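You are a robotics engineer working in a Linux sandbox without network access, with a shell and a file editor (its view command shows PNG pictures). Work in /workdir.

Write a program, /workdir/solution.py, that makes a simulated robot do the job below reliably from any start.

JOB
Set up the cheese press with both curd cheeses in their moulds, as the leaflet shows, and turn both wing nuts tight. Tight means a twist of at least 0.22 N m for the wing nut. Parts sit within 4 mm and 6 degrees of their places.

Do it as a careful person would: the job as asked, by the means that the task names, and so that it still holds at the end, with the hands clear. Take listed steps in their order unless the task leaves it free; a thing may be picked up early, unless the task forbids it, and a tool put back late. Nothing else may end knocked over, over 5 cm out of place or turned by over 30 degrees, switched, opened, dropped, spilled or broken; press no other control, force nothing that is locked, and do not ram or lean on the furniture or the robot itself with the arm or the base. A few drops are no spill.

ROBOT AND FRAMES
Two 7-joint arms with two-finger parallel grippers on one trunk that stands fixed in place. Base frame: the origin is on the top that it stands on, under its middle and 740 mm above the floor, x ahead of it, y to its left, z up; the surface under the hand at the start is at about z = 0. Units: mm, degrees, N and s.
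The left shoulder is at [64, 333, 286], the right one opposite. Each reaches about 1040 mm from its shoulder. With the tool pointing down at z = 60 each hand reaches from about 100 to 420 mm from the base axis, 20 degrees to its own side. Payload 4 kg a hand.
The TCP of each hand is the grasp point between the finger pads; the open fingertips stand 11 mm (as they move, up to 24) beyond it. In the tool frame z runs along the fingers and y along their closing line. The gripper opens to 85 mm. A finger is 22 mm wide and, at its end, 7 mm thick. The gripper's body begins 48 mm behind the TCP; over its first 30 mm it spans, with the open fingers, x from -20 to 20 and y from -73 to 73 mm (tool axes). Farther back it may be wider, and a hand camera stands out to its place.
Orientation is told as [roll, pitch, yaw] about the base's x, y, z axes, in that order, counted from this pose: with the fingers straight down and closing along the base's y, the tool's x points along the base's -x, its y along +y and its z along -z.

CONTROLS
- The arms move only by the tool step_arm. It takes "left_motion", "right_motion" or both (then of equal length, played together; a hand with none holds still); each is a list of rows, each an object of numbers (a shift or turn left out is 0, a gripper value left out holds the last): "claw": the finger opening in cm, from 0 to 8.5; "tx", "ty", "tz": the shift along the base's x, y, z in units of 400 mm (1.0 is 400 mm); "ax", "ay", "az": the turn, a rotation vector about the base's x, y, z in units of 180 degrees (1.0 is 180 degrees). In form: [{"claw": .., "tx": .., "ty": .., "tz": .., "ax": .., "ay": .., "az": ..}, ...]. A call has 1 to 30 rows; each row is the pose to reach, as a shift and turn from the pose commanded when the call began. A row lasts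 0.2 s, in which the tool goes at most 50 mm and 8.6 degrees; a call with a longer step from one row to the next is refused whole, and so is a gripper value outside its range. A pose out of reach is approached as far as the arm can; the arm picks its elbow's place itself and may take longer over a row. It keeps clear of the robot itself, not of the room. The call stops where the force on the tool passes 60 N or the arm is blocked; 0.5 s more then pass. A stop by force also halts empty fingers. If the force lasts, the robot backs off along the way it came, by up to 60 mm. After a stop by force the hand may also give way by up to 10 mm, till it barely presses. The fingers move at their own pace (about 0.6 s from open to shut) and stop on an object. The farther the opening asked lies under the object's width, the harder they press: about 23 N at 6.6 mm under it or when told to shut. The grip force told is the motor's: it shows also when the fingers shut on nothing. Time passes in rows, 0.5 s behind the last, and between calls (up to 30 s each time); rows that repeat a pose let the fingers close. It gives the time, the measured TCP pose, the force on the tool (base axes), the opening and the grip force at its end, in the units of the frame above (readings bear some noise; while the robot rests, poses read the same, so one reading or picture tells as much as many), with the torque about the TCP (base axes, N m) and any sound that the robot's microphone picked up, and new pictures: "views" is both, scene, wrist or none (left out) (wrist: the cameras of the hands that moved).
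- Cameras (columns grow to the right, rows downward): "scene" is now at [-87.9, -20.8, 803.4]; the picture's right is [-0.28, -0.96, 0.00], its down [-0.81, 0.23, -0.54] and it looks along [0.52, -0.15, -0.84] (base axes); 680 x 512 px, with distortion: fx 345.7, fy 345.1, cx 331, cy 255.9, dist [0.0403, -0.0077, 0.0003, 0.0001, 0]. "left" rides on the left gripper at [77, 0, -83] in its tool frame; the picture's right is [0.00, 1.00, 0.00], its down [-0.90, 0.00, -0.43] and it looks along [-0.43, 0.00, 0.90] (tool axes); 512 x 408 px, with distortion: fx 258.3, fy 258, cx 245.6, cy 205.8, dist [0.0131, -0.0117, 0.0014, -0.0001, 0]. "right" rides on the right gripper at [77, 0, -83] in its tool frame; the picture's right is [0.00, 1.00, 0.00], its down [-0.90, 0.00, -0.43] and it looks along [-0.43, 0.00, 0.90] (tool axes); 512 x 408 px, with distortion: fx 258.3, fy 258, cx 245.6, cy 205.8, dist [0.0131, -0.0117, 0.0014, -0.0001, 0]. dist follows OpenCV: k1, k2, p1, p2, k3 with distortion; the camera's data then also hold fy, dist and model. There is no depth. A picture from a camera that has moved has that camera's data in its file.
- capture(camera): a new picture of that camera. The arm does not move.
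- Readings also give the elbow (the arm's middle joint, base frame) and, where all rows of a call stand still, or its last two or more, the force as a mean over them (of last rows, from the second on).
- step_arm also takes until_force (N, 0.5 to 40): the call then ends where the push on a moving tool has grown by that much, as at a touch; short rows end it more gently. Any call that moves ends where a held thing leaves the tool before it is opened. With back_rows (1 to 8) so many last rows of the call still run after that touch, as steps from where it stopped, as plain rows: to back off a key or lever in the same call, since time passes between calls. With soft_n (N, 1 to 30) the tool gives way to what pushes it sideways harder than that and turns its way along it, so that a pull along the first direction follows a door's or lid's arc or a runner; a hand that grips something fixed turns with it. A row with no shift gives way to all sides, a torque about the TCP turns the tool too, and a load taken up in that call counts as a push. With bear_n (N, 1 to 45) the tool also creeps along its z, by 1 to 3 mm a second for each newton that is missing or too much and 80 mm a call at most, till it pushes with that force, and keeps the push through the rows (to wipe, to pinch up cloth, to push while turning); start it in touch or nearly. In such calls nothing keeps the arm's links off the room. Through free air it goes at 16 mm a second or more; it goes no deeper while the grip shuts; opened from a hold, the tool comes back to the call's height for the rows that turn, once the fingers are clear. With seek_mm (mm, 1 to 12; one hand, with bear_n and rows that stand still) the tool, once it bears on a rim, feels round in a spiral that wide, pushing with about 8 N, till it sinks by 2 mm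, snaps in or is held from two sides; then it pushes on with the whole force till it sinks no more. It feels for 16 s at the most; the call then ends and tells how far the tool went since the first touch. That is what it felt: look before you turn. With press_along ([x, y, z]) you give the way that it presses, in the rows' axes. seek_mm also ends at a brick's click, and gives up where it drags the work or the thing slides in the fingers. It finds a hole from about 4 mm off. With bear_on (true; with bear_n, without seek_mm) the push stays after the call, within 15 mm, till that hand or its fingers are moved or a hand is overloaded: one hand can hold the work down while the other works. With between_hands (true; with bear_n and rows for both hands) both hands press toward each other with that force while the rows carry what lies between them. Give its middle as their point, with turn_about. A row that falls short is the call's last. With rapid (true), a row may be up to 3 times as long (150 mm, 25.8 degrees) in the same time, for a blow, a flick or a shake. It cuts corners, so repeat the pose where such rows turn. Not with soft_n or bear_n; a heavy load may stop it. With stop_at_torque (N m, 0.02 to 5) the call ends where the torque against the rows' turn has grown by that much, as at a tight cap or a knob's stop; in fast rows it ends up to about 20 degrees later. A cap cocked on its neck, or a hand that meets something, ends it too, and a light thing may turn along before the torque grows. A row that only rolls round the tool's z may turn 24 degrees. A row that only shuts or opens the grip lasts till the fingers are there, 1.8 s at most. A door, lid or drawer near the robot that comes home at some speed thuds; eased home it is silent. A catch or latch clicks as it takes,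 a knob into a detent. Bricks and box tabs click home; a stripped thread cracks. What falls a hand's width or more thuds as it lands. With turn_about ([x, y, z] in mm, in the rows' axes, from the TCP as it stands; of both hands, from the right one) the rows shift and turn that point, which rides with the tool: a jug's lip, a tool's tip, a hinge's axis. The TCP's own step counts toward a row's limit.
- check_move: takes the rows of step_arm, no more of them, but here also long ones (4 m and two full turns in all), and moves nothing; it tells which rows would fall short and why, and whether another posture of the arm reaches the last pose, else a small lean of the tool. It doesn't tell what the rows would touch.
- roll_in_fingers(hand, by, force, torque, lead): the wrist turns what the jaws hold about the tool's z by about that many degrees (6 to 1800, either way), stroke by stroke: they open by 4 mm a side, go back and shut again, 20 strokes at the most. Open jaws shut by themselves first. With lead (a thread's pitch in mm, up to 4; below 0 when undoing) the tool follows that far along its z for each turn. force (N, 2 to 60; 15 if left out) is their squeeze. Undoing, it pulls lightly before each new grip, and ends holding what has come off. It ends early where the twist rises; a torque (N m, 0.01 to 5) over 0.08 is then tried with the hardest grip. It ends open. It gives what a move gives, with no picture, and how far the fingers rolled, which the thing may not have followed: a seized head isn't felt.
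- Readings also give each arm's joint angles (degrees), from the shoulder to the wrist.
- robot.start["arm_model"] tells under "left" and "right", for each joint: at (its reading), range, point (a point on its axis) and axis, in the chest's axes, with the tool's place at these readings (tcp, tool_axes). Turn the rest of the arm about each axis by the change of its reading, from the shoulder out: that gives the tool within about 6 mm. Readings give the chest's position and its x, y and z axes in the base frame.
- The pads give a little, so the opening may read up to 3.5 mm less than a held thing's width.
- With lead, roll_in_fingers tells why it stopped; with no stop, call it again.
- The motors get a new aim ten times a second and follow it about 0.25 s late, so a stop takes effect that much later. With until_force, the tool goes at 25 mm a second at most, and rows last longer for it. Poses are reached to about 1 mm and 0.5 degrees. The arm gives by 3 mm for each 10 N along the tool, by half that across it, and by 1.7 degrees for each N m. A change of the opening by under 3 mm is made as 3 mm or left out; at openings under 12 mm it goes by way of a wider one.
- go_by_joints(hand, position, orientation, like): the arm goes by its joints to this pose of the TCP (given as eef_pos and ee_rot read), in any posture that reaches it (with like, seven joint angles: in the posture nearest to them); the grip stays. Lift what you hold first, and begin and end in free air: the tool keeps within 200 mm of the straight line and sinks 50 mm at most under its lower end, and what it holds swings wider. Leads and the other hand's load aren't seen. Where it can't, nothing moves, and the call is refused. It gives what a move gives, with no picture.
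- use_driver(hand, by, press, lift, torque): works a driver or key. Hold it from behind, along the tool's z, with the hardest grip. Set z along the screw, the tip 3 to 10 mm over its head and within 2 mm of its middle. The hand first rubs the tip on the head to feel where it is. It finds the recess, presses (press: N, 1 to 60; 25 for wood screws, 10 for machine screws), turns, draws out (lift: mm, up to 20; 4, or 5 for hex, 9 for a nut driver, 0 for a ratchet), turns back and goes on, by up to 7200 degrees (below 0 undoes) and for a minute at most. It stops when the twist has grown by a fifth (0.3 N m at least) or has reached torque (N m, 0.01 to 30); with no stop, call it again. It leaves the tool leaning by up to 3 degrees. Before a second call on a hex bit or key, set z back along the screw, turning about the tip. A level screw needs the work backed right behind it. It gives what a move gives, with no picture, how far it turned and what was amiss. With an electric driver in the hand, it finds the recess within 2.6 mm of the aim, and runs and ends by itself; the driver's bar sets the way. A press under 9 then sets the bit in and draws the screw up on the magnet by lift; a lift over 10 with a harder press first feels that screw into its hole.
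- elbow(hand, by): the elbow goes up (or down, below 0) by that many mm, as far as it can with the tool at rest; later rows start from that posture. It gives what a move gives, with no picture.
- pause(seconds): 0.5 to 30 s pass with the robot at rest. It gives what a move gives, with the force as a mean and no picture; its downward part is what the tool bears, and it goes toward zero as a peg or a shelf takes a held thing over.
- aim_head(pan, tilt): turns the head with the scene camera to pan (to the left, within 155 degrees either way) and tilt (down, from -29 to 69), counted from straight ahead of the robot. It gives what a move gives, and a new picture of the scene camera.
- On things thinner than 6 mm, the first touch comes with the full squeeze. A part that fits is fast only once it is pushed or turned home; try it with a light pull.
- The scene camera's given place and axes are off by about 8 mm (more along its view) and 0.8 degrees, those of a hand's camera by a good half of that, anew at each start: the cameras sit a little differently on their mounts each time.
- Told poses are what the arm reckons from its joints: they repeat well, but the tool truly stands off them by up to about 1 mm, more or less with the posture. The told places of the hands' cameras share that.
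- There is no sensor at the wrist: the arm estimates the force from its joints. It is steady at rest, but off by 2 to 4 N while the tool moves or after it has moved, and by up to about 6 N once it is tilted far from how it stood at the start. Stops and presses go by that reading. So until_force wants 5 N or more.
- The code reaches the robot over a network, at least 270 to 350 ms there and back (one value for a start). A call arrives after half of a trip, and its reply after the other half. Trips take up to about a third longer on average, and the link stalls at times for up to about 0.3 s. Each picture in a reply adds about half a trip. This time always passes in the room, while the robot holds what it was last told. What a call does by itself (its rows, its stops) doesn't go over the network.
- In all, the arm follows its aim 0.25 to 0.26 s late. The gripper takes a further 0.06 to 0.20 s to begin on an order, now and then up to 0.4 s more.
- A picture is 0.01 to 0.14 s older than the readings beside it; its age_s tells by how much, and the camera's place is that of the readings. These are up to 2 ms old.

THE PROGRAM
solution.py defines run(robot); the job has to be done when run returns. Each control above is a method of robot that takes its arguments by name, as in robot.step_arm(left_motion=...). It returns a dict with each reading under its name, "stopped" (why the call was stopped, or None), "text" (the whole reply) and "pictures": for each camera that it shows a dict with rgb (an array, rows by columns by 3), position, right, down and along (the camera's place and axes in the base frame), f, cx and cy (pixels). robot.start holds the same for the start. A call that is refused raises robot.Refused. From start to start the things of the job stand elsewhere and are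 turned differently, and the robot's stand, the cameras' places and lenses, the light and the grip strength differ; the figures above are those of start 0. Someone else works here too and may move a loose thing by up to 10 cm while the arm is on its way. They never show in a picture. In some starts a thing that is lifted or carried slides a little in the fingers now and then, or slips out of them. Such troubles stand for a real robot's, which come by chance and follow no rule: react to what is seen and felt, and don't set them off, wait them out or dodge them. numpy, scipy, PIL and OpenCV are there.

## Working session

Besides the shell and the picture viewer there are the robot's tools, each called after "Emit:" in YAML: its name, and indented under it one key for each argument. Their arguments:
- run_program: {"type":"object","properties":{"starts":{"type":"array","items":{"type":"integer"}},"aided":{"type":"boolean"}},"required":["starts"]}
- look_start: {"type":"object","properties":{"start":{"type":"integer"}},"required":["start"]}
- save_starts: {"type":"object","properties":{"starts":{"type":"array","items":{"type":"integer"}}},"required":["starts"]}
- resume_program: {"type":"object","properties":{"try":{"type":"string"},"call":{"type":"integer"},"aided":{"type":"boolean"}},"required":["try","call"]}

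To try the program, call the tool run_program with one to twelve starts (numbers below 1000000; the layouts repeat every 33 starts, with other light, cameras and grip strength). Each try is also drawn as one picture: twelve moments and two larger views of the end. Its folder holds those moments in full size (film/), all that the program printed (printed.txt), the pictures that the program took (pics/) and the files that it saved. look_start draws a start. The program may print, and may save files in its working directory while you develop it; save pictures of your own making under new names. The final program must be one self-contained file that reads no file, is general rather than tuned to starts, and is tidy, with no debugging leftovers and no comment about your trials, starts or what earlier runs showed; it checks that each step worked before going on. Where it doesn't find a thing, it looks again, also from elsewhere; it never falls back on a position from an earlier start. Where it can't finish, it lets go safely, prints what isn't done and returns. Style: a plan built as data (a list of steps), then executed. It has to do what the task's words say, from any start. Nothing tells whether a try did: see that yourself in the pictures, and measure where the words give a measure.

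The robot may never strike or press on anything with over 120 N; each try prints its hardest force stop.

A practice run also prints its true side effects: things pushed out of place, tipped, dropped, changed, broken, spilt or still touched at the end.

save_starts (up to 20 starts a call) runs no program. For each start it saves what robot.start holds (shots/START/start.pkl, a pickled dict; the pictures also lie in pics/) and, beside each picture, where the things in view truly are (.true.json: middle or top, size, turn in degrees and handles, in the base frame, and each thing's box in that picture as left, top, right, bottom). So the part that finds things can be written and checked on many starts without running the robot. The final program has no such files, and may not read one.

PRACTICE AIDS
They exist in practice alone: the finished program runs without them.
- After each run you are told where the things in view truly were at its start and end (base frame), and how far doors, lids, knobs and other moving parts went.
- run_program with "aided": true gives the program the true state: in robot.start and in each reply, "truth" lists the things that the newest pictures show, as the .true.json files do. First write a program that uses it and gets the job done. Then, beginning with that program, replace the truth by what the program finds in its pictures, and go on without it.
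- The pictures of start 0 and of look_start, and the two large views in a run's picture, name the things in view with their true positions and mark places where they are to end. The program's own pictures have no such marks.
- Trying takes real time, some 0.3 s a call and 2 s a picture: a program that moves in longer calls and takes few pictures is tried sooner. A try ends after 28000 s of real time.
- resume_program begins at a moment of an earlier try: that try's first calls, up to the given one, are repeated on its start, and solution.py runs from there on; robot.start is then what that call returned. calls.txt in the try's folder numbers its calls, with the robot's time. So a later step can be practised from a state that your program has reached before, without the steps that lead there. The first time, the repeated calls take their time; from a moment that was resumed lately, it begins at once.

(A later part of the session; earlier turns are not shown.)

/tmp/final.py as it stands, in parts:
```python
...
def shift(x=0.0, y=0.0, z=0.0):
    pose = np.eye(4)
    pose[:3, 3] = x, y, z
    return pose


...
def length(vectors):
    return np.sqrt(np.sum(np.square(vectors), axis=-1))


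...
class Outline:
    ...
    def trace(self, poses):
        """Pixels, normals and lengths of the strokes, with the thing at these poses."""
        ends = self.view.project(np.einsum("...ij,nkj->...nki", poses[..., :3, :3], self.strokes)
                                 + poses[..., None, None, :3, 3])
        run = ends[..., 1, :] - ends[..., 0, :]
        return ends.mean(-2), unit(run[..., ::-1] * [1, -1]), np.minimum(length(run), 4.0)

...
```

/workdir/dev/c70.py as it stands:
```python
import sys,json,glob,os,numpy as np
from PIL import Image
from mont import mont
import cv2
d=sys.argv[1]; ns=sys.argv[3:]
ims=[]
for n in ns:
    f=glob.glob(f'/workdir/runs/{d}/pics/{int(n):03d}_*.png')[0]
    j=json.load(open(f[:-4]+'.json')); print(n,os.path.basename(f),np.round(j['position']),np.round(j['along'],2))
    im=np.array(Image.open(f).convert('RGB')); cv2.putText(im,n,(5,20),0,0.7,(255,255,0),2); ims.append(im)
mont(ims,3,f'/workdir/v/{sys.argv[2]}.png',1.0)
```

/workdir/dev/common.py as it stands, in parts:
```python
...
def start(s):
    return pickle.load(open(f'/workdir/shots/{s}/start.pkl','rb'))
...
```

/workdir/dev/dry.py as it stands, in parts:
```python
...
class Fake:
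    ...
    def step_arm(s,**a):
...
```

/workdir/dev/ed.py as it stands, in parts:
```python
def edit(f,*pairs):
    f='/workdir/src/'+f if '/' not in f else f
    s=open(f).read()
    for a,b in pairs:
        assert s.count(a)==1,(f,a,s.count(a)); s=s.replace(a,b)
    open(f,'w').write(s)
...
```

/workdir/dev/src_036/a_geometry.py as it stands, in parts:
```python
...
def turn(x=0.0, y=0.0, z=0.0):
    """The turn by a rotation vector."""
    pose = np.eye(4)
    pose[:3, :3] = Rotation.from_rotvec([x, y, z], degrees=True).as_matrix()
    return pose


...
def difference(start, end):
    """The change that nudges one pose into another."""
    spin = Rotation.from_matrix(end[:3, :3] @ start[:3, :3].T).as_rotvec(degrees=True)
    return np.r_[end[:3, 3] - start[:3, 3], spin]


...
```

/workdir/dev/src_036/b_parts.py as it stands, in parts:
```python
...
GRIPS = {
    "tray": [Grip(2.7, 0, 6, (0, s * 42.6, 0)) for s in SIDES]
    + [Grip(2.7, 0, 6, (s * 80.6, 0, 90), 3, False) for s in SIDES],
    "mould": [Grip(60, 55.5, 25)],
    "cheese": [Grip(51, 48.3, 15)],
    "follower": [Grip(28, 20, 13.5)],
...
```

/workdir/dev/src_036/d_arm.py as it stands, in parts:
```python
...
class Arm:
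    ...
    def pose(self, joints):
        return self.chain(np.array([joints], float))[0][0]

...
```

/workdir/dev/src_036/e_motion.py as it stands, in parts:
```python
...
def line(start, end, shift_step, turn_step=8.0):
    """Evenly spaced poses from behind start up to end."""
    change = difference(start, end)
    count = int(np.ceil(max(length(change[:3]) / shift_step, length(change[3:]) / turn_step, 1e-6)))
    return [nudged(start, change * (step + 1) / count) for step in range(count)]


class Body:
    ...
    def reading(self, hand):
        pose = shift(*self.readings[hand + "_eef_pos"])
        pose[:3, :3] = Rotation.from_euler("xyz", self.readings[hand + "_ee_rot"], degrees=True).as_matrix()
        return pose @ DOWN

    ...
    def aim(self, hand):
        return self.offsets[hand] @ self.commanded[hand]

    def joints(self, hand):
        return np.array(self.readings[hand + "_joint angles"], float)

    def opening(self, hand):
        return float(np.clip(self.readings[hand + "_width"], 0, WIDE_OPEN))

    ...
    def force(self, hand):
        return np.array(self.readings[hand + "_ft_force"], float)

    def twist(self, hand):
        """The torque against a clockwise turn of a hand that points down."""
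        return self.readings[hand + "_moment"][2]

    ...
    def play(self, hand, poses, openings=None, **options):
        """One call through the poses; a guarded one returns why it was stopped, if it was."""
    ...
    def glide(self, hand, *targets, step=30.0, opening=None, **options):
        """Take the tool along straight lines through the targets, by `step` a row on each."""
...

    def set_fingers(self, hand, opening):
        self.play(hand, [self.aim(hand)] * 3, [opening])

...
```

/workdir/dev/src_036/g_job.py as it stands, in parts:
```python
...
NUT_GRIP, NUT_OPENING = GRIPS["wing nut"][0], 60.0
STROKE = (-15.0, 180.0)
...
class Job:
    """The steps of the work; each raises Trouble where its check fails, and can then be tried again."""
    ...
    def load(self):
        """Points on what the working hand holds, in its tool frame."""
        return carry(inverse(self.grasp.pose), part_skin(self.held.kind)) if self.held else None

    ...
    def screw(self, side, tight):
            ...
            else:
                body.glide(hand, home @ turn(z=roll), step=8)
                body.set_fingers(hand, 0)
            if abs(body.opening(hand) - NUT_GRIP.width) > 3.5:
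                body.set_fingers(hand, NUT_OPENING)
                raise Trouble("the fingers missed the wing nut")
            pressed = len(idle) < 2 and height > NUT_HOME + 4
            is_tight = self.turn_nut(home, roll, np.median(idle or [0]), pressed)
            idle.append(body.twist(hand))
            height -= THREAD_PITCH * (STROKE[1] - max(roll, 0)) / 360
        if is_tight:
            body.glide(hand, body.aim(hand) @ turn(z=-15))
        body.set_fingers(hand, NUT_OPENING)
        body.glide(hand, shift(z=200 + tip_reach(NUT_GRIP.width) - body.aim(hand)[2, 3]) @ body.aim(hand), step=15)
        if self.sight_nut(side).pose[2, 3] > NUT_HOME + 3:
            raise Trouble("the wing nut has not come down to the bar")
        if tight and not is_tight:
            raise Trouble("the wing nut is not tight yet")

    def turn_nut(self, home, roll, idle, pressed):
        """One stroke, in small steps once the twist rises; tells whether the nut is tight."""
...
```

```bash
cd /workdir/dev; sed -n 1,12p ../src/g_job.py; cat > t_drift.py <<'E'

def run(robot):
    job=Job(robot); body=job.body; hand='left'; job.hand=hand
    home=body.reading(hand)@turn(z=-STROKE[0])
    def show(tag):
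        r=body.readings
        print(tag,f"{r['time']:.1f}",np.round(difference(body.aim(hand),body.pose(hand)),1),'F',body.force(hand),'J',body.joints(hand),'w',body.opening(hand),r.get('stopped'))
    print(robot.start['text'][:600])
    for k in range(7):
        job.turn_nut(home,STROKE[0],0,k==0); show('turn')
        if k<3: print(body.readings['text'][:260].replace('\n',' | '))
        roll=STROKE[0]
        rolls = np.r_[STROKE[1], np.linspace(STROKE[1], roll, 16), roll, roll]
        body.play(hand, [home @ turn(z=angle) for angle in rolls], [NUT_OPENING] * 18 + [0]); show('back')
        if k<3: print(body.readings['text'][:260].replace('\n',' | '))
E
python3 load.py t_drift
```

```text
# ------------------------------------------------------------------ ways to take and set parts

PITCHES = (0, 15, 30, 45)
REST_SWINGS = (85, 100, 70, 120, 140, 50, 25, 0, -20, -40)
NUT_GRIP, NUT_OPENING = GRIPS["wing nut"][0], 60.0
STROKE = (-15.0, 180.0)
TIGHT = 0.6     # N m as read: well over what is asked, since the reading is coarse


@dataclass
```

Emit:
resume_program:
  try: "036_start225"
  call: 386

```text
start 225: the program ran to its end; ended at 1105 s after 14 calls; force stops 0; side effects: gal nut0 is still touched; picture: runs/037_start225/film.png
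truly, at the start (base frame, mm): cheese press base middle [271.0, -63.0, 80.0], turned -11.0 degrees; whey tray middle [370.0, 191.0, 9.0], turned -99.0 degrees; wooden press bar middle [433.0, -348.0, 8.0], turned -91.0 degrees; red top bar middle [527.0, -283.0, 6.0], turned -96.0 degrees; cheese mould middle [503.0, 94.0, 24.0], turned -50.0 degrees; curd cheese middle [334.0, -280.0, 27.0], turned 10.0 degrees; wooden follower middle [622.0, 230.0, 14.0], turned 27.0 degrees; press spring middle [464.0, -525.0, 12.0], turned 145.0 degrees; cheese mould middle [188.0, 115.0, 24.0], turned -30.0 degrees; curd cheese middle [227.0, -373.0, 24.0], turned -36.0 degrees; wooden follower middle [223.0, 232.0, 14.0], turned 105.0 degrees; press spring middle [578.0, -460.0, 12.0], turned 176.0 degrees; wing nut middle [475.0, -18.0, 9.0], turned 46.0 degrees; wing nut middle [473.0, 407.0, 9.0], turned 11.0 degrees; cheese press leaflet middle [686.0, -82.0, 133.0], turned -93.0 degrees; curd board middle [301.0, -346.0, 5.0], turned -119.0 degrees
truly, at the end (base frame, mm): cheese press base middle [255.0, -62.0, 80.0], turned -11.0 degrees; whey tray middle [255.0, -62.0, 33.0], turned 169.0 degrees; wooden press bar middle [255.0, -62.0, 102.0], turned -11.0 degrees; red top bar middle [255.0, -62.0, 140.0], turned -11.0 degrees; cheese mould middle [214.0, -54.0, 52.0], turned -3.0 degrees; wooden follower middle [215.0, -54.0, 80.0], turned 16.0 degrees; cheese mould middle [296.0, -69.0, 52.0], turned -99.0 degrees; wooden follower middle [296.0, -69.0, 80.0], turned 49.0 degrees; wing nut middle [155.0, -43.0, 157.0], turned 22.0 degrees; wing nut middle [355.0, -81.0, 162.0], turned -85.0 degrees; curd board middle [301.0, -346.0, 5.0], turned -119.0 degrees
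 50.3 105. ] w 17.3 None
time: 1036.5 | left_eef_pos: [164.4, -46.9, 174.3] | left_ee_rot: [-0.7, -0.3, 0.0] | left_ft_force: [9.9, -6.3, 0.9] | left_moment: [-0.08, -0.17, -0.01] | left_width: 17.3 | left_grasp_force: 24.9 | left_joint angles: [73.5, 19.9, -1.1, 109.1, 0.6, 50.3, 105.0] | left_elbow
back 1042.9 [-6.5 -1.8 -3.  -0.3 -0.9 -0.1] F [ 1.  -2.3  0.6] J [113.5  24.9  51.6 110.8 -22.9  54.4 -66.1] w 18.0 None
time: 1042.9 | left_eef_pos: [159.2, -45.3, 175.2] | left_ee_rot: [0.7, 1.0, -165.0] | left_ft_force: [1.0, -2.3, 0.6] | left_mean force: [0.57, -0.97, 0.31] | left_moment: [-0.04, 0.19, -0.1] | left_width: 18.0 | left_grasp_force: 24.8 | left_joint angles: [113.5, 24.9, 51.6
turn 1048.8 [-13.1  -0.3  -3.2   0.1   1.5  -0.6] F [-11.3  -1.2   2.4] J [ 77.5  19.7   3.4 109.2  -3.1  51.6 108.1] w 16.6 None
time: 1048.8 | left_eef_pos: [152.6, -43.8, 175.0] | left_ee_rot: [0.0, 1.3, -0.5] | left_ft_force: [-11.3, -1.2, 2.4] | left_moment: [0.02, 0.33, 0.12] | left_width: 16.6 | left_grasp_force: 25.1 | left_joint angles: [77.5, 19.7, 3.4, 109.2, -3.1, 51.6, 108.1] | left_elbow: 
back 1055.3 [-7.2  0.7 -3.3  0.  -0.5 -0.3] F [0.1 2.3 2.7] J [113.9  25.1  52.5 111.  -23.5  54.9 -65.1] w 18.0 None
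time: 1055.3 | left_eef_pos: [158.5, -42.8, 174.9] | left_ee_rot: [0.3, 0.7, -165.2] | left_ft_force: [0.1, 2.3, 2.7] | left_mean force: [0.28, 1.07, 2.34] | left_moment: [0.13, -0.08, -0.25] | left_width: 18.0 | left_grasp_force: 25.1 | left_joint angles: [113.9, 25.1, 52.5,
turn 1062.5 [-14.    0.   -3.5   0.2   1.5  -0.8] F [-11.6  -1.5   1.4] J [ 77.5  19.7   3.3 109.3  -3.   51.5 108.1] w 16.9 None
back 1068.7 [-6.8  1.4 -3.2  0.3 -0.8 -0.1] F [0.  2.  1.4] J [114.8  25.6  53.6 110.9 -23.7  55.3 -65.1] w 18.0 None
turn 1074.0 [-13.7  -0.2  -3.6   0.2   1.4  -0.7] F [-11.   -0.6   1. ] J [ 77.9  19.7   3.6 109.3  -3.   51.5 108. ] w 16.9 None
back 1080.4 [-7.6  1.1 -3.   0.  -0.8 -0.1] F [-0.3  2.9  1.2] J [114.6  25.3  53.2 111.1 -23.6  54.9 -65.3] w 18.0 None
turn 1085.6 [-13.5   0.2  -3.7   0.2   1.3  -0.8] F [-11.2   0.    0.9] J [ 79.5  19.7   5.8 109.4  -3.8  51.5 109.1] w 16.6 None
back 1092.7 [-7.2  1.  -2.5  0.3 -0.7 -0.6] F [0.  3.5 2.1] J [116.2  26.4  56.1 110.9 -25.2  56.1 -63. ] w 18.0 None
turn 1098.3 [-13.4  -0.1  -3.3   0.2   1.4  -0.7] F [-11.3  -1.5   1.1] J [ 81.1  19.7   7.9 109.4  -4.8  51.7 110. ] w 16.6 None
back 1105.0 [-7.3  1.1 -3.4  0.3 -0.7 -0.1] F [-1.3  3.5  1.1] J [118.   27.6  59.4 111.  -27.3  56.8 -61.2] w 18.0 None
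```

```bash
cd /workdir; head -c 2500 runs/037_start225/printed.txt; grep -n "bear_n" src/*.py
```

```text
time: 1019.0
left_eef_pos: [165.7, -43.5, 178.2]
left_ee_rot: [0.2, 0.2, -164.9]
left_ft_force: [0.1, -2.2, 0.3]
left_mean force: [-0.02, -0.75, 0.5]
left_moment: [0.04, 0.04, -0.05]
left_width: 17.3
left_grasp_force: 25.1
left_joint angles: [93.6, 20.3, 25.5, 109.5, -10.6, 52.4, -78.1]
left_elbow: [57.0, 182.0, 680.0]
right_eef_pos: [85.4, -605.6, 368.4]
right_ee_rot: [-0.2, -0.1, 124.2]
right_ft_force: [1.5, -1.4, 0.2]
right_mean force: [1.53, -1.4, 0.09]
right_moment: [0.18, 0.41, 0.11]
right_width: 85.3
right_grasp_force: 0.0
right_joint angles: [-78.5, -5.1, 5.9, 100.0, 0.4, 85.2, 28.5]
r
turn 1025.0 [0. 0. 0. 0. 0. 0.] F [11.8 -0.4  4.7] J [ 55.6  21.4 -23.7 108.5  11.7  51.7  94.6] w 16.9 None
time: 1025.0 | left_eef_pos: [172.8, -42.5, 177.3] | left_ee_rot: [-0.4, -0.9, 0.3] | left_ft_force: [11.8, -0.4, 4.7] | left_moment: [0.16, -0.08, 0.1] | left_width: 16.9 | left_grasp_force: 25.0 | left_joint angles: [55.6, 21.4, -23.7, 108.5, 11.7, 51.7, 94.6] | left_elbow:
back 1030.8 [-7.2 -1.4 -2.7  0.  -0.8 -0. ] F [-0.2 -3.4  1.3] J [108.7  23.2  44.3 110.5 -18.9  53.4 -70.5] w 17.3 None
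time: 1030.8 | left_eef_pos: [158.5, -44.9, 175.5] | left_ee_rot: [0.4, 1.0, -164.9] | left_ft_force: [-0.2, -3.4, 1.3] | left_mean force: [-0.02, -3.08, 1.65] | left_moment: [0.12, 0.0, 0.09] | left_width: 17.3 | left_grasp_force: 24.9 | left_joint angles: [108.7, 23.2, 44.3
turn 1036.5 [-1.3 -3.4 -3.9 -0.6 -0.1 -0.1] F [ 9.9 -6.3  0.9] J [ 73.5  19.9  -1.1 109.1   0.6  50.3 105. ] w 17.3 None
time: 1036.5 | left_eef_pos: [164.4, -46.9, 174.3] | left_ee_rot: [-0.7, -0.3, 0.0] | left_ft_force: [9.9, -6.3, 0.9] | left_moment: [-0.08, -0.17, -0.01] | left_width: 17.3 | left_grasp_force: 24.9 | left_joint angles: [73.5, 19.9, -1.1, 109.1, 0.6, 50.3, 105.0] | left_elbow
back 1042.9 [-6.5 -1.8 -3.  -0.3 -0.9 -0.1] F [ 1.  -2.3  0.6] J [113.5  24.9  51.6 110.8 -22.9  54.4 -66.1] w 18.0 None
time: 1042.9 | left_eef_pos: [159.2, -45.3, 175.2] | left_ee_rot: [0.7, 1.0, -165.0] | left_ft_force: [1.0, -2.3, 0.6] | left_mean force: [0.57, -0.97, 0.31] | left_moment: [-0.04, 0.19, -0.1] | left_width: 18.0 | left_grasp_force: 24.8 | left_joint angles: [113.5, 24.9, 51.6
turn 1048.8 [-13.1  -0.3  -3.2   0.1   1.5  -0.6] F [-11.3  -1.2   2.4] J [ 77.5  19.7   3.4 109.2  -3.1  51.6 108.1] w 16.6 None
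time: 1048.8 | left_eef_pos: [152.6, -43.8, 175.0] | left_ee_rot: [0.0, 1.3, -0.5] | left_ft_force: [-11.3, -1.2, 2.4] | left_moment: [0.02, 0.33, 0.12] | left_width: 16.6 | left_grasp_forcsrc/e_motion.py:230:        if "bear_n" in options:
src/g_job.py:739:                body.play(hand, [body.aim(hand)] * 2, bear_n=7, seek_mm=3, press_along=[0, 0, -1])
src/g_job.py:824:            options = {"bear_n": 5} if pressed and not careful else {}
```

```bash
cd /workdir; cat runs/036_start224/printed.txt; ls runs/036_start224/film; python3 - <<'E'
import json,glob,numpy as np
for f in sorted(glob.glob('/workdir/runs/036_start224/pics/*.json')):
    n=int(f.split('/')[-1][:3])
    if n>255 and n<420:
        j=json.load(open(f)); print(f.split('/')[-1][:-5],np.round(j['position']).astype(int),np.round(j['along'],1),end=' ; ')
E
```

```text
set the red bar in its place: the left arm was stopped: stopped in row 7 (left hand): the held thing left the tool; the commanded pose is now the measured one
set the red bar in its place: the left arm was stopped: stopped in row 3 (left hand): the force on the tool passed its limit at 60 N (the readings are from after the stop); the commanded pose is now the measured one
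The press is set up and both wing nuts are tight.
00_0s.png
01_36s.png
02_111s.png
03_154s.png
04_223s.png
05_315s.png
06_437s.png
07_603s.png
08_828s.png
09_976s.png
10_1143s.png
11_1327s.png
257_left [481 142 283] [-0.3 -0.3 -0.9] ; 261_left [  42 -171  192] [-0.4 -0.1 -0.9] ; 263_left [  41 -171  137] [-0.4 -0.1 -0.9] ; 267_left [  43 -172  192] [-0.4 -0.1 -0.9] ; 271_left [413 245 286] [ 0.1 -0.4 -0.9] ; 273_left [429 263 281] [ 0.1 -0.4 -0.9] ; 278_left [413 245 285] [ 0.1 -0.4 -0.9] ; 286_right [224 326 192] [ 0.  -0.4 -0.9] ; 288_right [223 324 138] [ 0.  -0.4 -0.9] ; 292_right [223 324 193] [ 0.  -0.4 -0.9] ; 295_right [327 111 284] [-0.  -0.4 -0.9] ; 297_right [307 123 282] [-0.  -0.4 -0.9] ; 303_right [326 110 285] [-0.  -0.4 -0.9] ; 311_left [ 327 -170  188] [-0.4 -0.2 -0.9] ; 313_left [ 326 -170  134] [-0.4 -0.2 -0.9] ; 322_left [ 266 -155  312] [-0.3 -0.3 -0.9] ; 325_left [ 320 -182  188] [-0.4 -0.2 -0.9] ; 327_left [ 252 -297  187] [ 0.   0.4 -0.9] ; 329_left [ 175 -274  189] [ 0.4  0.2 -0.9] ; 331_left [ 175 -273  134] [ 0.4  0.2 -0.9] ; 340_left [ 212 -285  312] [ 0.   0.4 -0.9] ; 342_left [ 250 -297  188] [ 0.   0.4 -0.9] ; 345_left [ 317 -181  189] [-0.4 -0.2 -0.9] ; 347_left [ 325 -168  189] [-0.4 -0.2 -0.9] ; 349_left [ 325 -169  134] [-0.3 -0.2 -0.9] ; 353_left [ 325 -169  189] [-0.3 -0.2 -0.9] ; 355_left [480 146 283] [-0.3 -0.3 -0.9] ; 357_left [442 182 278] [-0.3 -0.3 -0.9] ; 363_left [479 147 283] [-0.3 -0.3 -0.9] ; 367_left [619 550 189] [-0.  -0.4 -0.9] ; 369_left [620 549 135] [-0.  -0.4 -0.9] ; 373_left [621 549 190] [-0.  -0.4 -0.9] ; 375_left [485 245 282] [-0.1 -0.4 -0.9] ; 377_left [470 264 278] [-0.1 -0.4 -0.9] ; 382_left [486 245 283] [-0.1 -0.4 -0.9] ; 387_left [579  38 189] [-0.3  0.3 -0.9] ; 389_left [577  37 135] [-0.3  0.3 -0.9] ;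 393_left [578  38 189] [-0.3  0.3 -0.9] ; 395_left [342 -12 282] [-0.1  0.4 -0.9] ; 397_left [325 -29 278] [-0.1  0.4 -0.9] ; 402_left [341 -12 283] [-0.1  0.4 -0.9] ; 405_left [505 243 307] [-0.3 -0.3 -0.9] ; 
```

View /workdir/runs/036_start224/film.png

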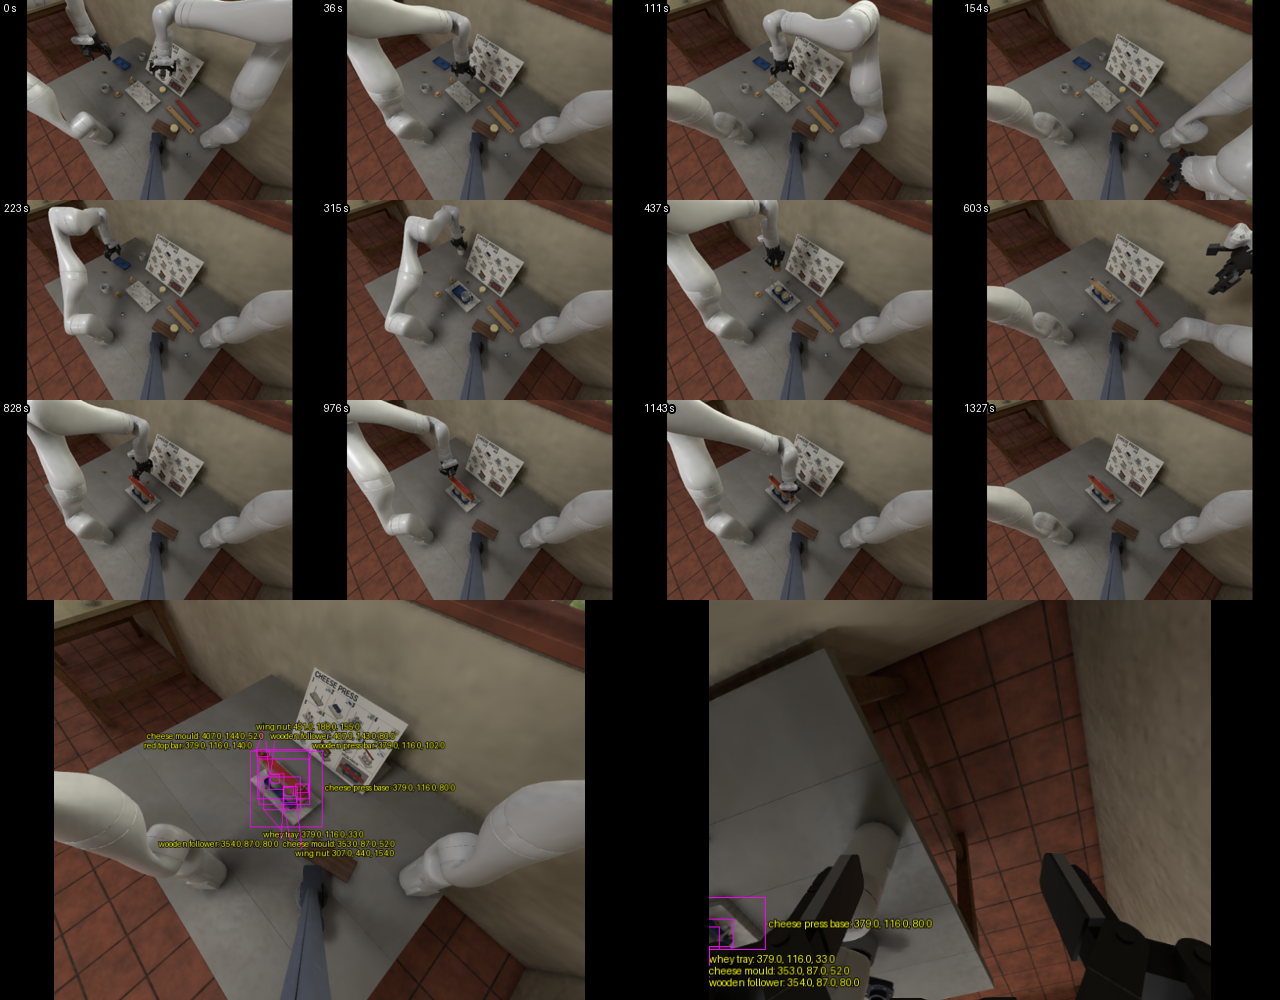

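```bash
cd /workdir/dev; python3 c70.py 036_start224 a224 313 322 327 331 340 342; sed -n 270,305p ../runs/036_start224/calls.txt | tr '\n' ';'; sed -n 525,605p ../src/g_job.py
```

```text
313 313_left.png [ 326. -170.  134.] [-0.36 -0.24 -0.9 ]
322 322_left.png [ 266. -155.  312.] [-0.31 -0.3  -0.9 ]
327 327_left.png [ 252. -297.  187.] [ 0.    0.43 -0.9 ]
331 331_left.png [ 175. -273.  134.] [ 0.36  0.24 -0.9 ]
340 340_left.png [ 212. -285.  312.] [ 0.01  0.43 -0.9 ]
342 342_left.png [ 250. -297.  188.] [ 0.    0.43 -0.9 ]
270 660.0 s go_by_joints;271 660.3 s capture;272 663.3 s step_arm;273 663.6 s capture;274 666.1 s step_arm;275 668.0 s step_arm;276 669.9 s step_arm;277 671.3 s step_arm;278 673.3 s step_arm;279 675.6 s step_arm;280 677.9 s go_by_joints;281 678.2 s capture;282 705.6 s go_by_joints;283 705.9 s capture;284 714.0 s go_by_joints;285 714.3 s capture;286 729.6 s go_by_joints;287 729.9 s capture;288 733.1 s step_arm;289 733.4 s capture;290 736.2 s step_arm;291 738.0 s step_arm;292 739.4 s step_arm;293 740.8 s step_arm;294 743.0 s step_arm;295 746.0 s step_arm;296 750.3 s go_by_joints;297 750.6 s capture;298 778.3 s go_by_joints;299 778.8 s capture;300 786.8 s go_by_joints;301 787.2 s capture;302 800.5 s go_by_joints;303 800.9 s capture;304 803.9 s step_arm;305 804.2 s capture;    def recover(self):
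        """After trouble: go up, and set down a part that is not held as it should be."""
        body, hand = self.body, self.hand
        if self.held and not self.grips():
            self.scene.mislay(self.held.kind, body.pose(hand) @ inverse(self.grasp.pose))
            self.held = None
        if not self.held:
            self.rise(body.aim(hand)[2, 3] + 40)
            body.set_fingers(hand, WIDE_OPEN)
        self.rise(230)
        if self.held:
            self.grasp.troubles += 1
            if self.grasp.troubles > 1 or not self.grasp.known:
                self.set_down(self.planner.free_places(self.held, body.pose(hand)[:3, 3]))

    # -------------------------------------------------------------- picking and setting down

    def lower(self, *targets, step, seat, force=7):
        """Go down under guard till the hand is at the height of `seat` or blocked; tells how far above it ends."""
        body, hand = self.body, self.hand
        for _ in range(5):
            before = body.aim(hand)[2, 3]
            below = [target for target in targets if target[2, 3] < before - 0.1]
            stopped = below and body.glide(hand, *below, step=step[-len(below):], until_force=force)
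            above = body.pose(hand)[2, 3] - seat[2, 3]
            trace("  lower", stopped and stopped[:60], above, body.force(hand))
            if self.held:
                self.check_grip()
            if not stopped or above < 2 or before - body.aim(hand)[2, 3] < 1:
                break
        return above

    def pick(self, plan):
        body, scene, hand, part, grasp = self.body, self.scene, plan.hand, plan.part, plan.grasp
        wanted, opening = plan.lane.tools[-1] @ inverse(grasp.pose), grasp.grip.width + grasp.grip.play

        def way():
            part.pose = facing(part.kind, part.pose, wanted)
            tools = way_down(part.pose @ grasp.pose)
            if not self.planner.lanes(hand, [tools], opening, part, least=0.5):
                raise Trouble(f"the {part.kind} has to be taken another way")
            return tools

        self.use(hand)
        self.travel(hand, plan.lane.joints)
        view = self.look()
        if not scene.sight(view, part, 12):
            scene.lose(part)
        self.survey(view)
        if part not in scene.loose:
            raise Trouble(f"the {part.kind} is not where it was")
        body.glide(hand, way()[1], step=15, opening=opening)
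        if not scene.sight(self.look(), part, 3, 0 if part.sure else 0.38):
            scene.lose(part)
            raise Trouble(f"the {part.kind} is not where it was")
        way()
        scene.loose.remove(part)
        self.take(part, grasp)
        self.look()

    def take(self, part, grasp):
        """From just over a part: go down beside it, grip it and lift it."""
        body, hand, grip = self.body, self.hand, grasp.grip
        top, over, goal = way_down(part.pose @ grasp.pose)
        self.scene.stray, self.grasp = part, replace(grasp, taken=grasp.pose)
        beside = self.lower(shift(z=20) @ goal, goal, step=(4, 4), seat=goal, force=8) < 3
        if beside:
            body.set_fingers(hand, grip.asked)
            trace("  closed", body.opening(hand), body.squeeze(hand))
        if not (beside and self.grips()):
            self.scene.refuted.append(replace(part))
            body.set_fingers(hand, grip.width + grip.play)
            raise Trouble(f"the fingers missed the {part.kind}")
        self.held, self.scene.stray, part.sure = part, None, True
        body.glide(hand, over, top, step=(8, 20))

    def let_go(self):
        part, self.held = self.held, None
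        self.body.set_fingers(self.hand, self.grasp.grip.width + 10)
        return part
```

View /workdir/v/a224.png

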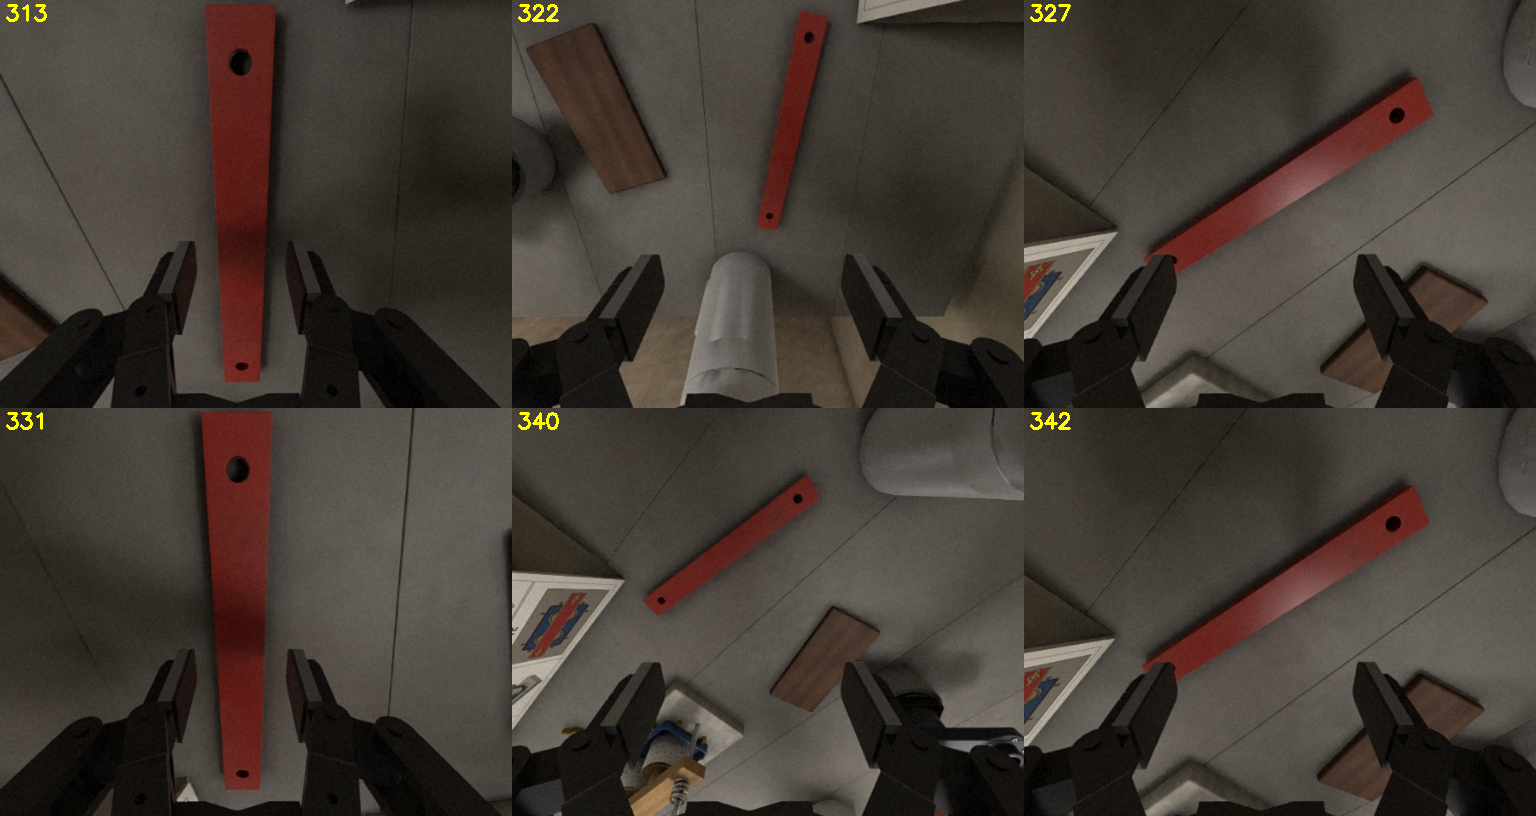

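```bash
cd /workdir/dev; grep -n "GRIPS" -A16 ../src/b_parts.py | sed -n 1,50p; sed -n 24,41p ../src/g_job.py; sed -n 94,99p ../src/g_job.py; cat > t_close.py <<'E'

def run(robot):
    job=Job(robot); body=job.body; hand='left'
    def show(r): print(' | '.join(l for l in r['text'].splitlines() if 'right' not in l and 'chest' not in l and 'elbow' not in l)[:600])
    show(robot.start)
    for rows in ([{'claw':GRIPS['red bar'][0].asked/10},{},{}],):
        show(robot.step_arm(left_motion=rows))
    show(robot.pause(seconds=1))
E
python3 load.py t_close
```

```text
161:GRIPS = {
162-    "tray": [Grip(2.7, 0, 6, (0, s * 42.6, 0)) for s in SIDES]
163-    + [Grip(2.7, 0, 6, (s * 80.6, 0, 90), 3, False) for s in SIDES],
164-    "mould": [Grip(60, 55.5, 25)],
165-    "cheese": [Grip(51, 48.3, 15)],
166-    "follower": [Grip(28, 20, 13.5)],
167-    "wooden bar": [Grip(34, 20, 3, *spot) for spot in BAR_SPOTS],
168-    "spring": [Grip(20, 14.5, 5)],
169-    "red bar": [Grip(28, 14, 2.5, *spot) for spot in BAR_SPOTS],
170-    "wing nut": [Grip(17.4, 0, 2.5, (0, 0, yaw), abs(yaw) / 12) for yaw in (0, 20, -20)]
171-    + [Grip(45, 30, 7, (0, 0, 90 + yaw), 1 + abs(yaw) / 12, False) for yaw in (0, 15, -15)],
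172-}
173-
174-
175-def diameters(width, asked, *heights):
176-    return [(width, asked, flat(0, 0, yaw, height)) for yaw in range(0, 180, 20) for height in heights]
177-
def tip_down(opening, height, pitch):
    """The tool over the origin with its fingertips at a height; a pitched hand leans away from its camera."""
    lean = np.radians(pitch)
    tips = shift(5 - 11 * np.cos(lean) if pitch else 0, 0, height + 11 * np.sin(lean))
    return tips @ turn(y=pitch) @ DOWN @ shift(z=-tip_reach(opening))


def grasps(kind):
    """The ways to hold a part, the best liked first."""
    return sorted((Grasp(grip, flat(*grip.spot) @ tip_down(grip.width, grip.tips, pitch), grip.toll + pitch / 15)
                   for grip, pitch in product(GRIPS[kind], PITCHES)), key=lambda grasp: grasp.toll)


PAD_PLACES = list(product(range(-60, 61, 10), (0, -7, 7), (10, 7, 5, 3)))   # lean, shift aside and depth
VERTICALS = np.array([(turn(y=pitch) @ turn(x=roll) @ DOWN)[2, :3]
                      for pitch, roll in product(range(-60, 61, 10), (0, 35, -35, 48, -48))])


def way_down(tool):
    """The pose from which to look at a part, one just over it, and the grasp."""
    over = shift(z=25) @ tool
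    return over @ shift(z=55 / tool[2, 2]), over, tool
```

Emit:
resume_program:
  try: "036_start224"
  call: 290

```text
start 224: the program ran to its end; ended at 740 s after 2 calls; force stops 0; side effects: gal yoke is still touched; picture: runs/038_start224/film.png
truly, at the start (base frame, mm): cheese press base middle [378.0, 117.0, 80.0], turned -135.0 degrees; whey tray middle [724.0, 339.0, 9.0], turned -128.0 degrees; wooden press bar middle [197.0, -162.0, 8.0], turned 41.0 degrees; red top bar middle [251.0, -221.0, 6.0], turned -146.0 degrees; cheese mould middle [429.0, 414.0, 24.0], turned 57.0 degrees; curd cheese middle [435.0, -41.0, 17.0], turned -101.0 degrees; wooden follower middle [388.0, 312.0, 14.0], turned -79.0 degrees; press spring middle [-32.0, -192.0, 12.0], turned -73.0 degrees; cheese mould middle [802.0, 152.0, 24.0], turned -35.0 degrees; curd cheese middle [123.0, -118.0, 27.0], turned -115.0 degrees; wooden follower middle [529.0, 221.0, 14.0], turned -135.0 degrees; press spring middle [222.0, 247.0, 12.0], turned -59.0 degrees; wing nut middle [612.0, 474.0, 9.0], turned -95.0 degrees; wing nut middle [518.0, 85.0, 9.0], turned -37.0 degrees; cheese press leaflet middle [592.0, -101.0, 133.0], turned -134.0 degrees; curd board middle [119.0, -58.0, 5.0], turned -119.0 degrees
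truly, at the end (base frame, mm): cheese press base middle [378.0, 117.0, 80.0], turned -135.0 degrees; whey tray middle [379.0, 116.0, 33.0], turned -135.0 degrees; wooden press bar middle [378.0, 117.0, 102.0], turned 45.0 degrees; red top bar middle [252.0, -221.0, 6.0], turned -145.0 degrees; cheese mould middle [352.0, 87.0, 52.0], turned 27.0 degrees; curd cheese middle [353.0, 86.0, 49.0], turned -115.0 degrees; wooden follower middle [406.0, 144.0, 80.0], turned -124.0 degrees; cheese mould middle [407.0, 145.0, 52.0], turned 54.0 degrees; wooden follower middle [353.0, 88.0, 80.0], turned -178.0 degrees; press spring middle [307.0, 46.0, 122.0], turned -58.0 degrees; wing nut middle [612.0, 474.0, 9.0], turned -95.0 degrees; wing nut middle [518.0, 85.0, 9.0], turned -37.0 degrees; curd board middle [119.0, -58.0, 5.0], turned -119.0 degrees; cheese press leaflet middle [592.0, -101.0, 133.0], turned -134.0 degrees
time: 736.2 | left_eef_pos: [238.3, -229.4, 26.1] | left_ee_rot: [-0.1, 0.0, 34.8] | left_ft_force: [-1.6, 0.6, 2.4] | left_moment: [-0.23, -0.44, 0.09] | left_width: 46.4 | left_grasp_force: 0.2 | left_joint angles: [71.2, 54.3, -2.0, 74.4, 2.1, 51.2, 71.5] | left joints allow a turn about the tool's z of: [140.0, -280.0] | head pan, tilt: [1.4, 62.5]
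time: 738.0 | left_eef_pos: [238.2, -229.3, 26.4] | left_ee_rot: [-0.2, 0.0, 34.8] | left_ft_force: [-1.8, 1.0, 2.3] | left_mean force: [-1.65, 0.74, 2.63] | left_moment: [-0.4, -0.24, 0.03] | left_width: 28.1 | left_grasp_force: 35.1 | left_joint angles: [71.2, 54.2, -2.0, 74.5, 2.1, 51.2, 71.5] | left joints allow a turn about the tool's z of: [140.0, -280.0] | head pan, tilt: [1.4, 62.5]
time: 739.8 | left_eef_pos: [238.3, -229.4, 26.4] | left_ee_rot: [-0.1, 0.1, 34.8] | left_ft_force: [-1.7, 0.8, 0.9] | left_mean force: [-1.77, 1.18, 2.61] | left_moment: [-0.35, -0.35, 0.08] | left_width: 28.1 | left_grasp_force: 34.6 | left_joint angles: [71.1, 54.2, -2.1, 74.5, 2.1, 51.2, 71.6] | head pan, tilt: [1.4, 62.5]
```

```bash
cd /workdir/dev; cat ed.py | head -20; grep -n "NUT_HOME =\|NUT_HOME," ../src/*.py; python3 - <<'E'
from ed import edit
edit('e_motion.py',
('''        if "bear_n" in options:
            reached = self.pose(hand)
        elif stopped:
            passed = [start] + [pose for a, b in zip([start, *poses], poses) for pose in line(a, b, 0.2, 0.3)]
            reached = min(passed, key=lambda pose: length(difference(pose, self.pose(hand))))
''','''        if "seek_mm" in options:
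            reached = self.pose(hand)
        elif stopped:
            passed = [start] + [pose for a, b in zip([start, *poses], poses) for pose in line(a, b, 0.2, 0.3)]
            reached = min(passed, key=lambda pose: length(difference(pose, self.pose(hand))))
        if "bear_n" in options:
            reached = shift(z=(self.pose(hand) - reached)[2, 3]) @ reached
'''),
('''    def set_fingers(self, hand, opening):
''','''    def true_up(self, hand):
        """A tool that touches nothing stands where it is commanded; mend the reckoning if that says otherwise."""
        place = self.reading(hand)[:3, 3]
        trace("  true up", place - self.commanded[hand][:3, 3], self.force(hand))
        if length(place - self.commanded[hand][:3, 3]) > 2:
            self.commanded[hand][:3, 3] = place

    def set_fingers(self, hand, opening):
'''))
edit('g_job.py',
('''                rolls = np.r_[STROKE[1], np.linspace(STROKE[1], roll, 16), roll, roll]
                body.play(hand, [home @ turn(z=angle) for angle in rolls], [NUT_OPENING] * 18 + [0])
            else:
                body.glide(hand, home @ turn(z=roll), step=8)
                body.set_fingers(hand, 0)
''','''                rolls = np.r_[STROKE[1], np.linspace(STROKE[1], roll, 16), roll]
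                body.play(hand, [home @ turn(z=angle) for angle in rolls], [NUT_OPENING])
                body.true_up(hand)
            body.glide(hand, home @ turn(z=roll), step=8)
            body.set_fingers(hand, 0)
'''),
('''            idle.append(body.twist(hand))
''','''            idle.append(body.twist(hand))
            trace("  stroke", side, height, pressed, idle[-1], difference(body.aim(hand), body.pose(hand))[:3], body.force(hand))
'''))
E
sed -n '/def screw/,/def stand_clear/p' ../src/g_job.py; cat final.py; python3 load.py
```

```text
def edit(f,*pairs):
    f='/workdir/src/'+f if '/' not in f else f
    s=open(f).read()
    for a,b in pairs:
        assert s.count(a)==1,(f,a,s.count(a)); s=s.replace(a,b)
    open(f,'w').write(s)
def cut(f,a,b,new):
    f='/workdir/src/'+f if '/' not in f else f
    s=open(f).read(); assert s.count(a)==1,(a,s.count(a)); i=s.index(a); j=s.index(b,i+1) if b else len(s)
    open(f,'w').write(s[:i]+new+s[j:])
../src/f_scene.py:26:NUT_HOME, THREAD_PITCH = 146.0, 1.25
    def screw(self, side, tight):
        """Turn a wing nut down its post by half turns: till it is just over the bar, or till it is tight."""
        body, planner = self.body, self.planner
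        options = [(lanes[0].cost + 0.6 * (hand != self.hand), hand, lanes[0]) for hand in HANDS
                   for lanes in [planner.nut_lanes(hand, side)] if lanes]
        if not options:
            raise Trouble("no hand can turn the wing nut")
        _, hand, lane = min(options, key=first)
        yaw = yaw_of(lane.tools[-1] @ turn(z=-STROKE[1]) @ DOWN)
        self.use(hand)
        self.travel(hand, lane.joints)
        nut = self.sight_nut(side)
        trace("SCREW", side, hand, lane.cost, lane.joints)
        roll, height = (yaw - yaw_of(nut.pose) - STROKE[0]) % 180 + STROKE[0], nut.pose[2, 3]
        body.glide(hand, planner.nut_tool(side, yaw, 200) @ turn(z=roll), opening=NUT_OPENING)
        idle, is_tight = [], False
        while not is_tight and height > NUT_HOME + (-4 if tight else 1.0):
            home = planner.nut_tool(side, yaw, max(NUT_HOME + 4, height + 2.5))
            if idle:
                roll = STROKE[0]
                rolls = np.r_[STROKE[1], np.linspace(STROKE[1], roll, 16), roll]
                body.play(hand, [home @ turn(z=angle) for angle in rolls], [NUT_OPENING])
                body.true_up(hand)
            body.glide(hand, home @ turn(z=roll), step=8)
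            body.set_fingers(hand, 0)
            if abs(body.opening(hand) - NUT_GRIP.width) > 3.5:
                body.set_fingers(hand, NUT_OPENING)
                raise Trouble("the fingers missed the wing nut")
            pressed = len(idle) < 2 and height > NUT_HOME + 4
            is_tight = self.turn_nut(home, roll, np.median(idle or [0]), pressed)
            idle.append(body.twist(hand))
            trace("  stroke", side, height, pressed, idle[-1], difference(body.aim(hand), body.pose(hand))[:3], body.force(hand))
            height -= THREAD_PITCH * (STROKE[1] - max(roll, 0)) / 360
        if is_tight:
            body.glide(hand, body.aim(hand) @ turn(z=-15))
        body.set_fingers(hand, NUT_OPENING)
        body.glide(hand, shift(z=200 + tip_reach(NUT_GRIP.width) - body.aim(hand)[2, 3]) @ body.aim(hand), step=15)
        if self.sight_nut(side).pose[2, 3] > NUT_HOME + 3:
            raise Trouble("the wing nut has not come down to the bar")
        if tight and not is_tight:
            raise Trouble("the wing nut is not tight yet")

    def turn_nut(self, home, roll, idle, pressed):
        """One stroke, in small steps once the twist rises; tells whether the nut is tight."""
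        body, hand, careful = self.body, self.hand, 0
        while roll < STROKE[1] - 1:
            goal = roll + 3 if careful else STROKE[1]
            rolls = np.linspace(roll, goal, int((goal - roll) / 9) + 2)[1:]
            options = {"bear_n": 5} if pressed and not careful else {}
            stopped = body.play(hand, [home @ turn(z=angle) for angle in rolls], stop_at_torque=0.55, **options)
            roll = goal + (yaw_of(inverse(home @ turn(z=goal)) @ body.aim(hand)) - 10) % -360 + 10 if stopped else goal
            twist = body.twist(hand) - max(idle, 0)
            trace("  turn", stopped and stopped[:60], roll, body.twist(hand), body.opening(hand), body.pose(hand)[2, 3], body.force(hand), body.joints(hand)[[2, 6]])
            if twist > TIGHT:
                return True
            careful = 10 if stopped else max(careful - 1, 0)
        return False

    def stand_clear(self):
import load,re,ast
lines=[l for l in load.source().splitlines(True) if not re.match(r'\s*trace\(.*\)\s*$',l)]
text=''.join(lines); ast.parse(text); assert not re.search(r'(?<![.\w])(?<!def )trace\(',text)
import sys; open(sys.argv[1] if len(sys.argv)>1 else '/workdir/solution.py','w').write(text)
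```

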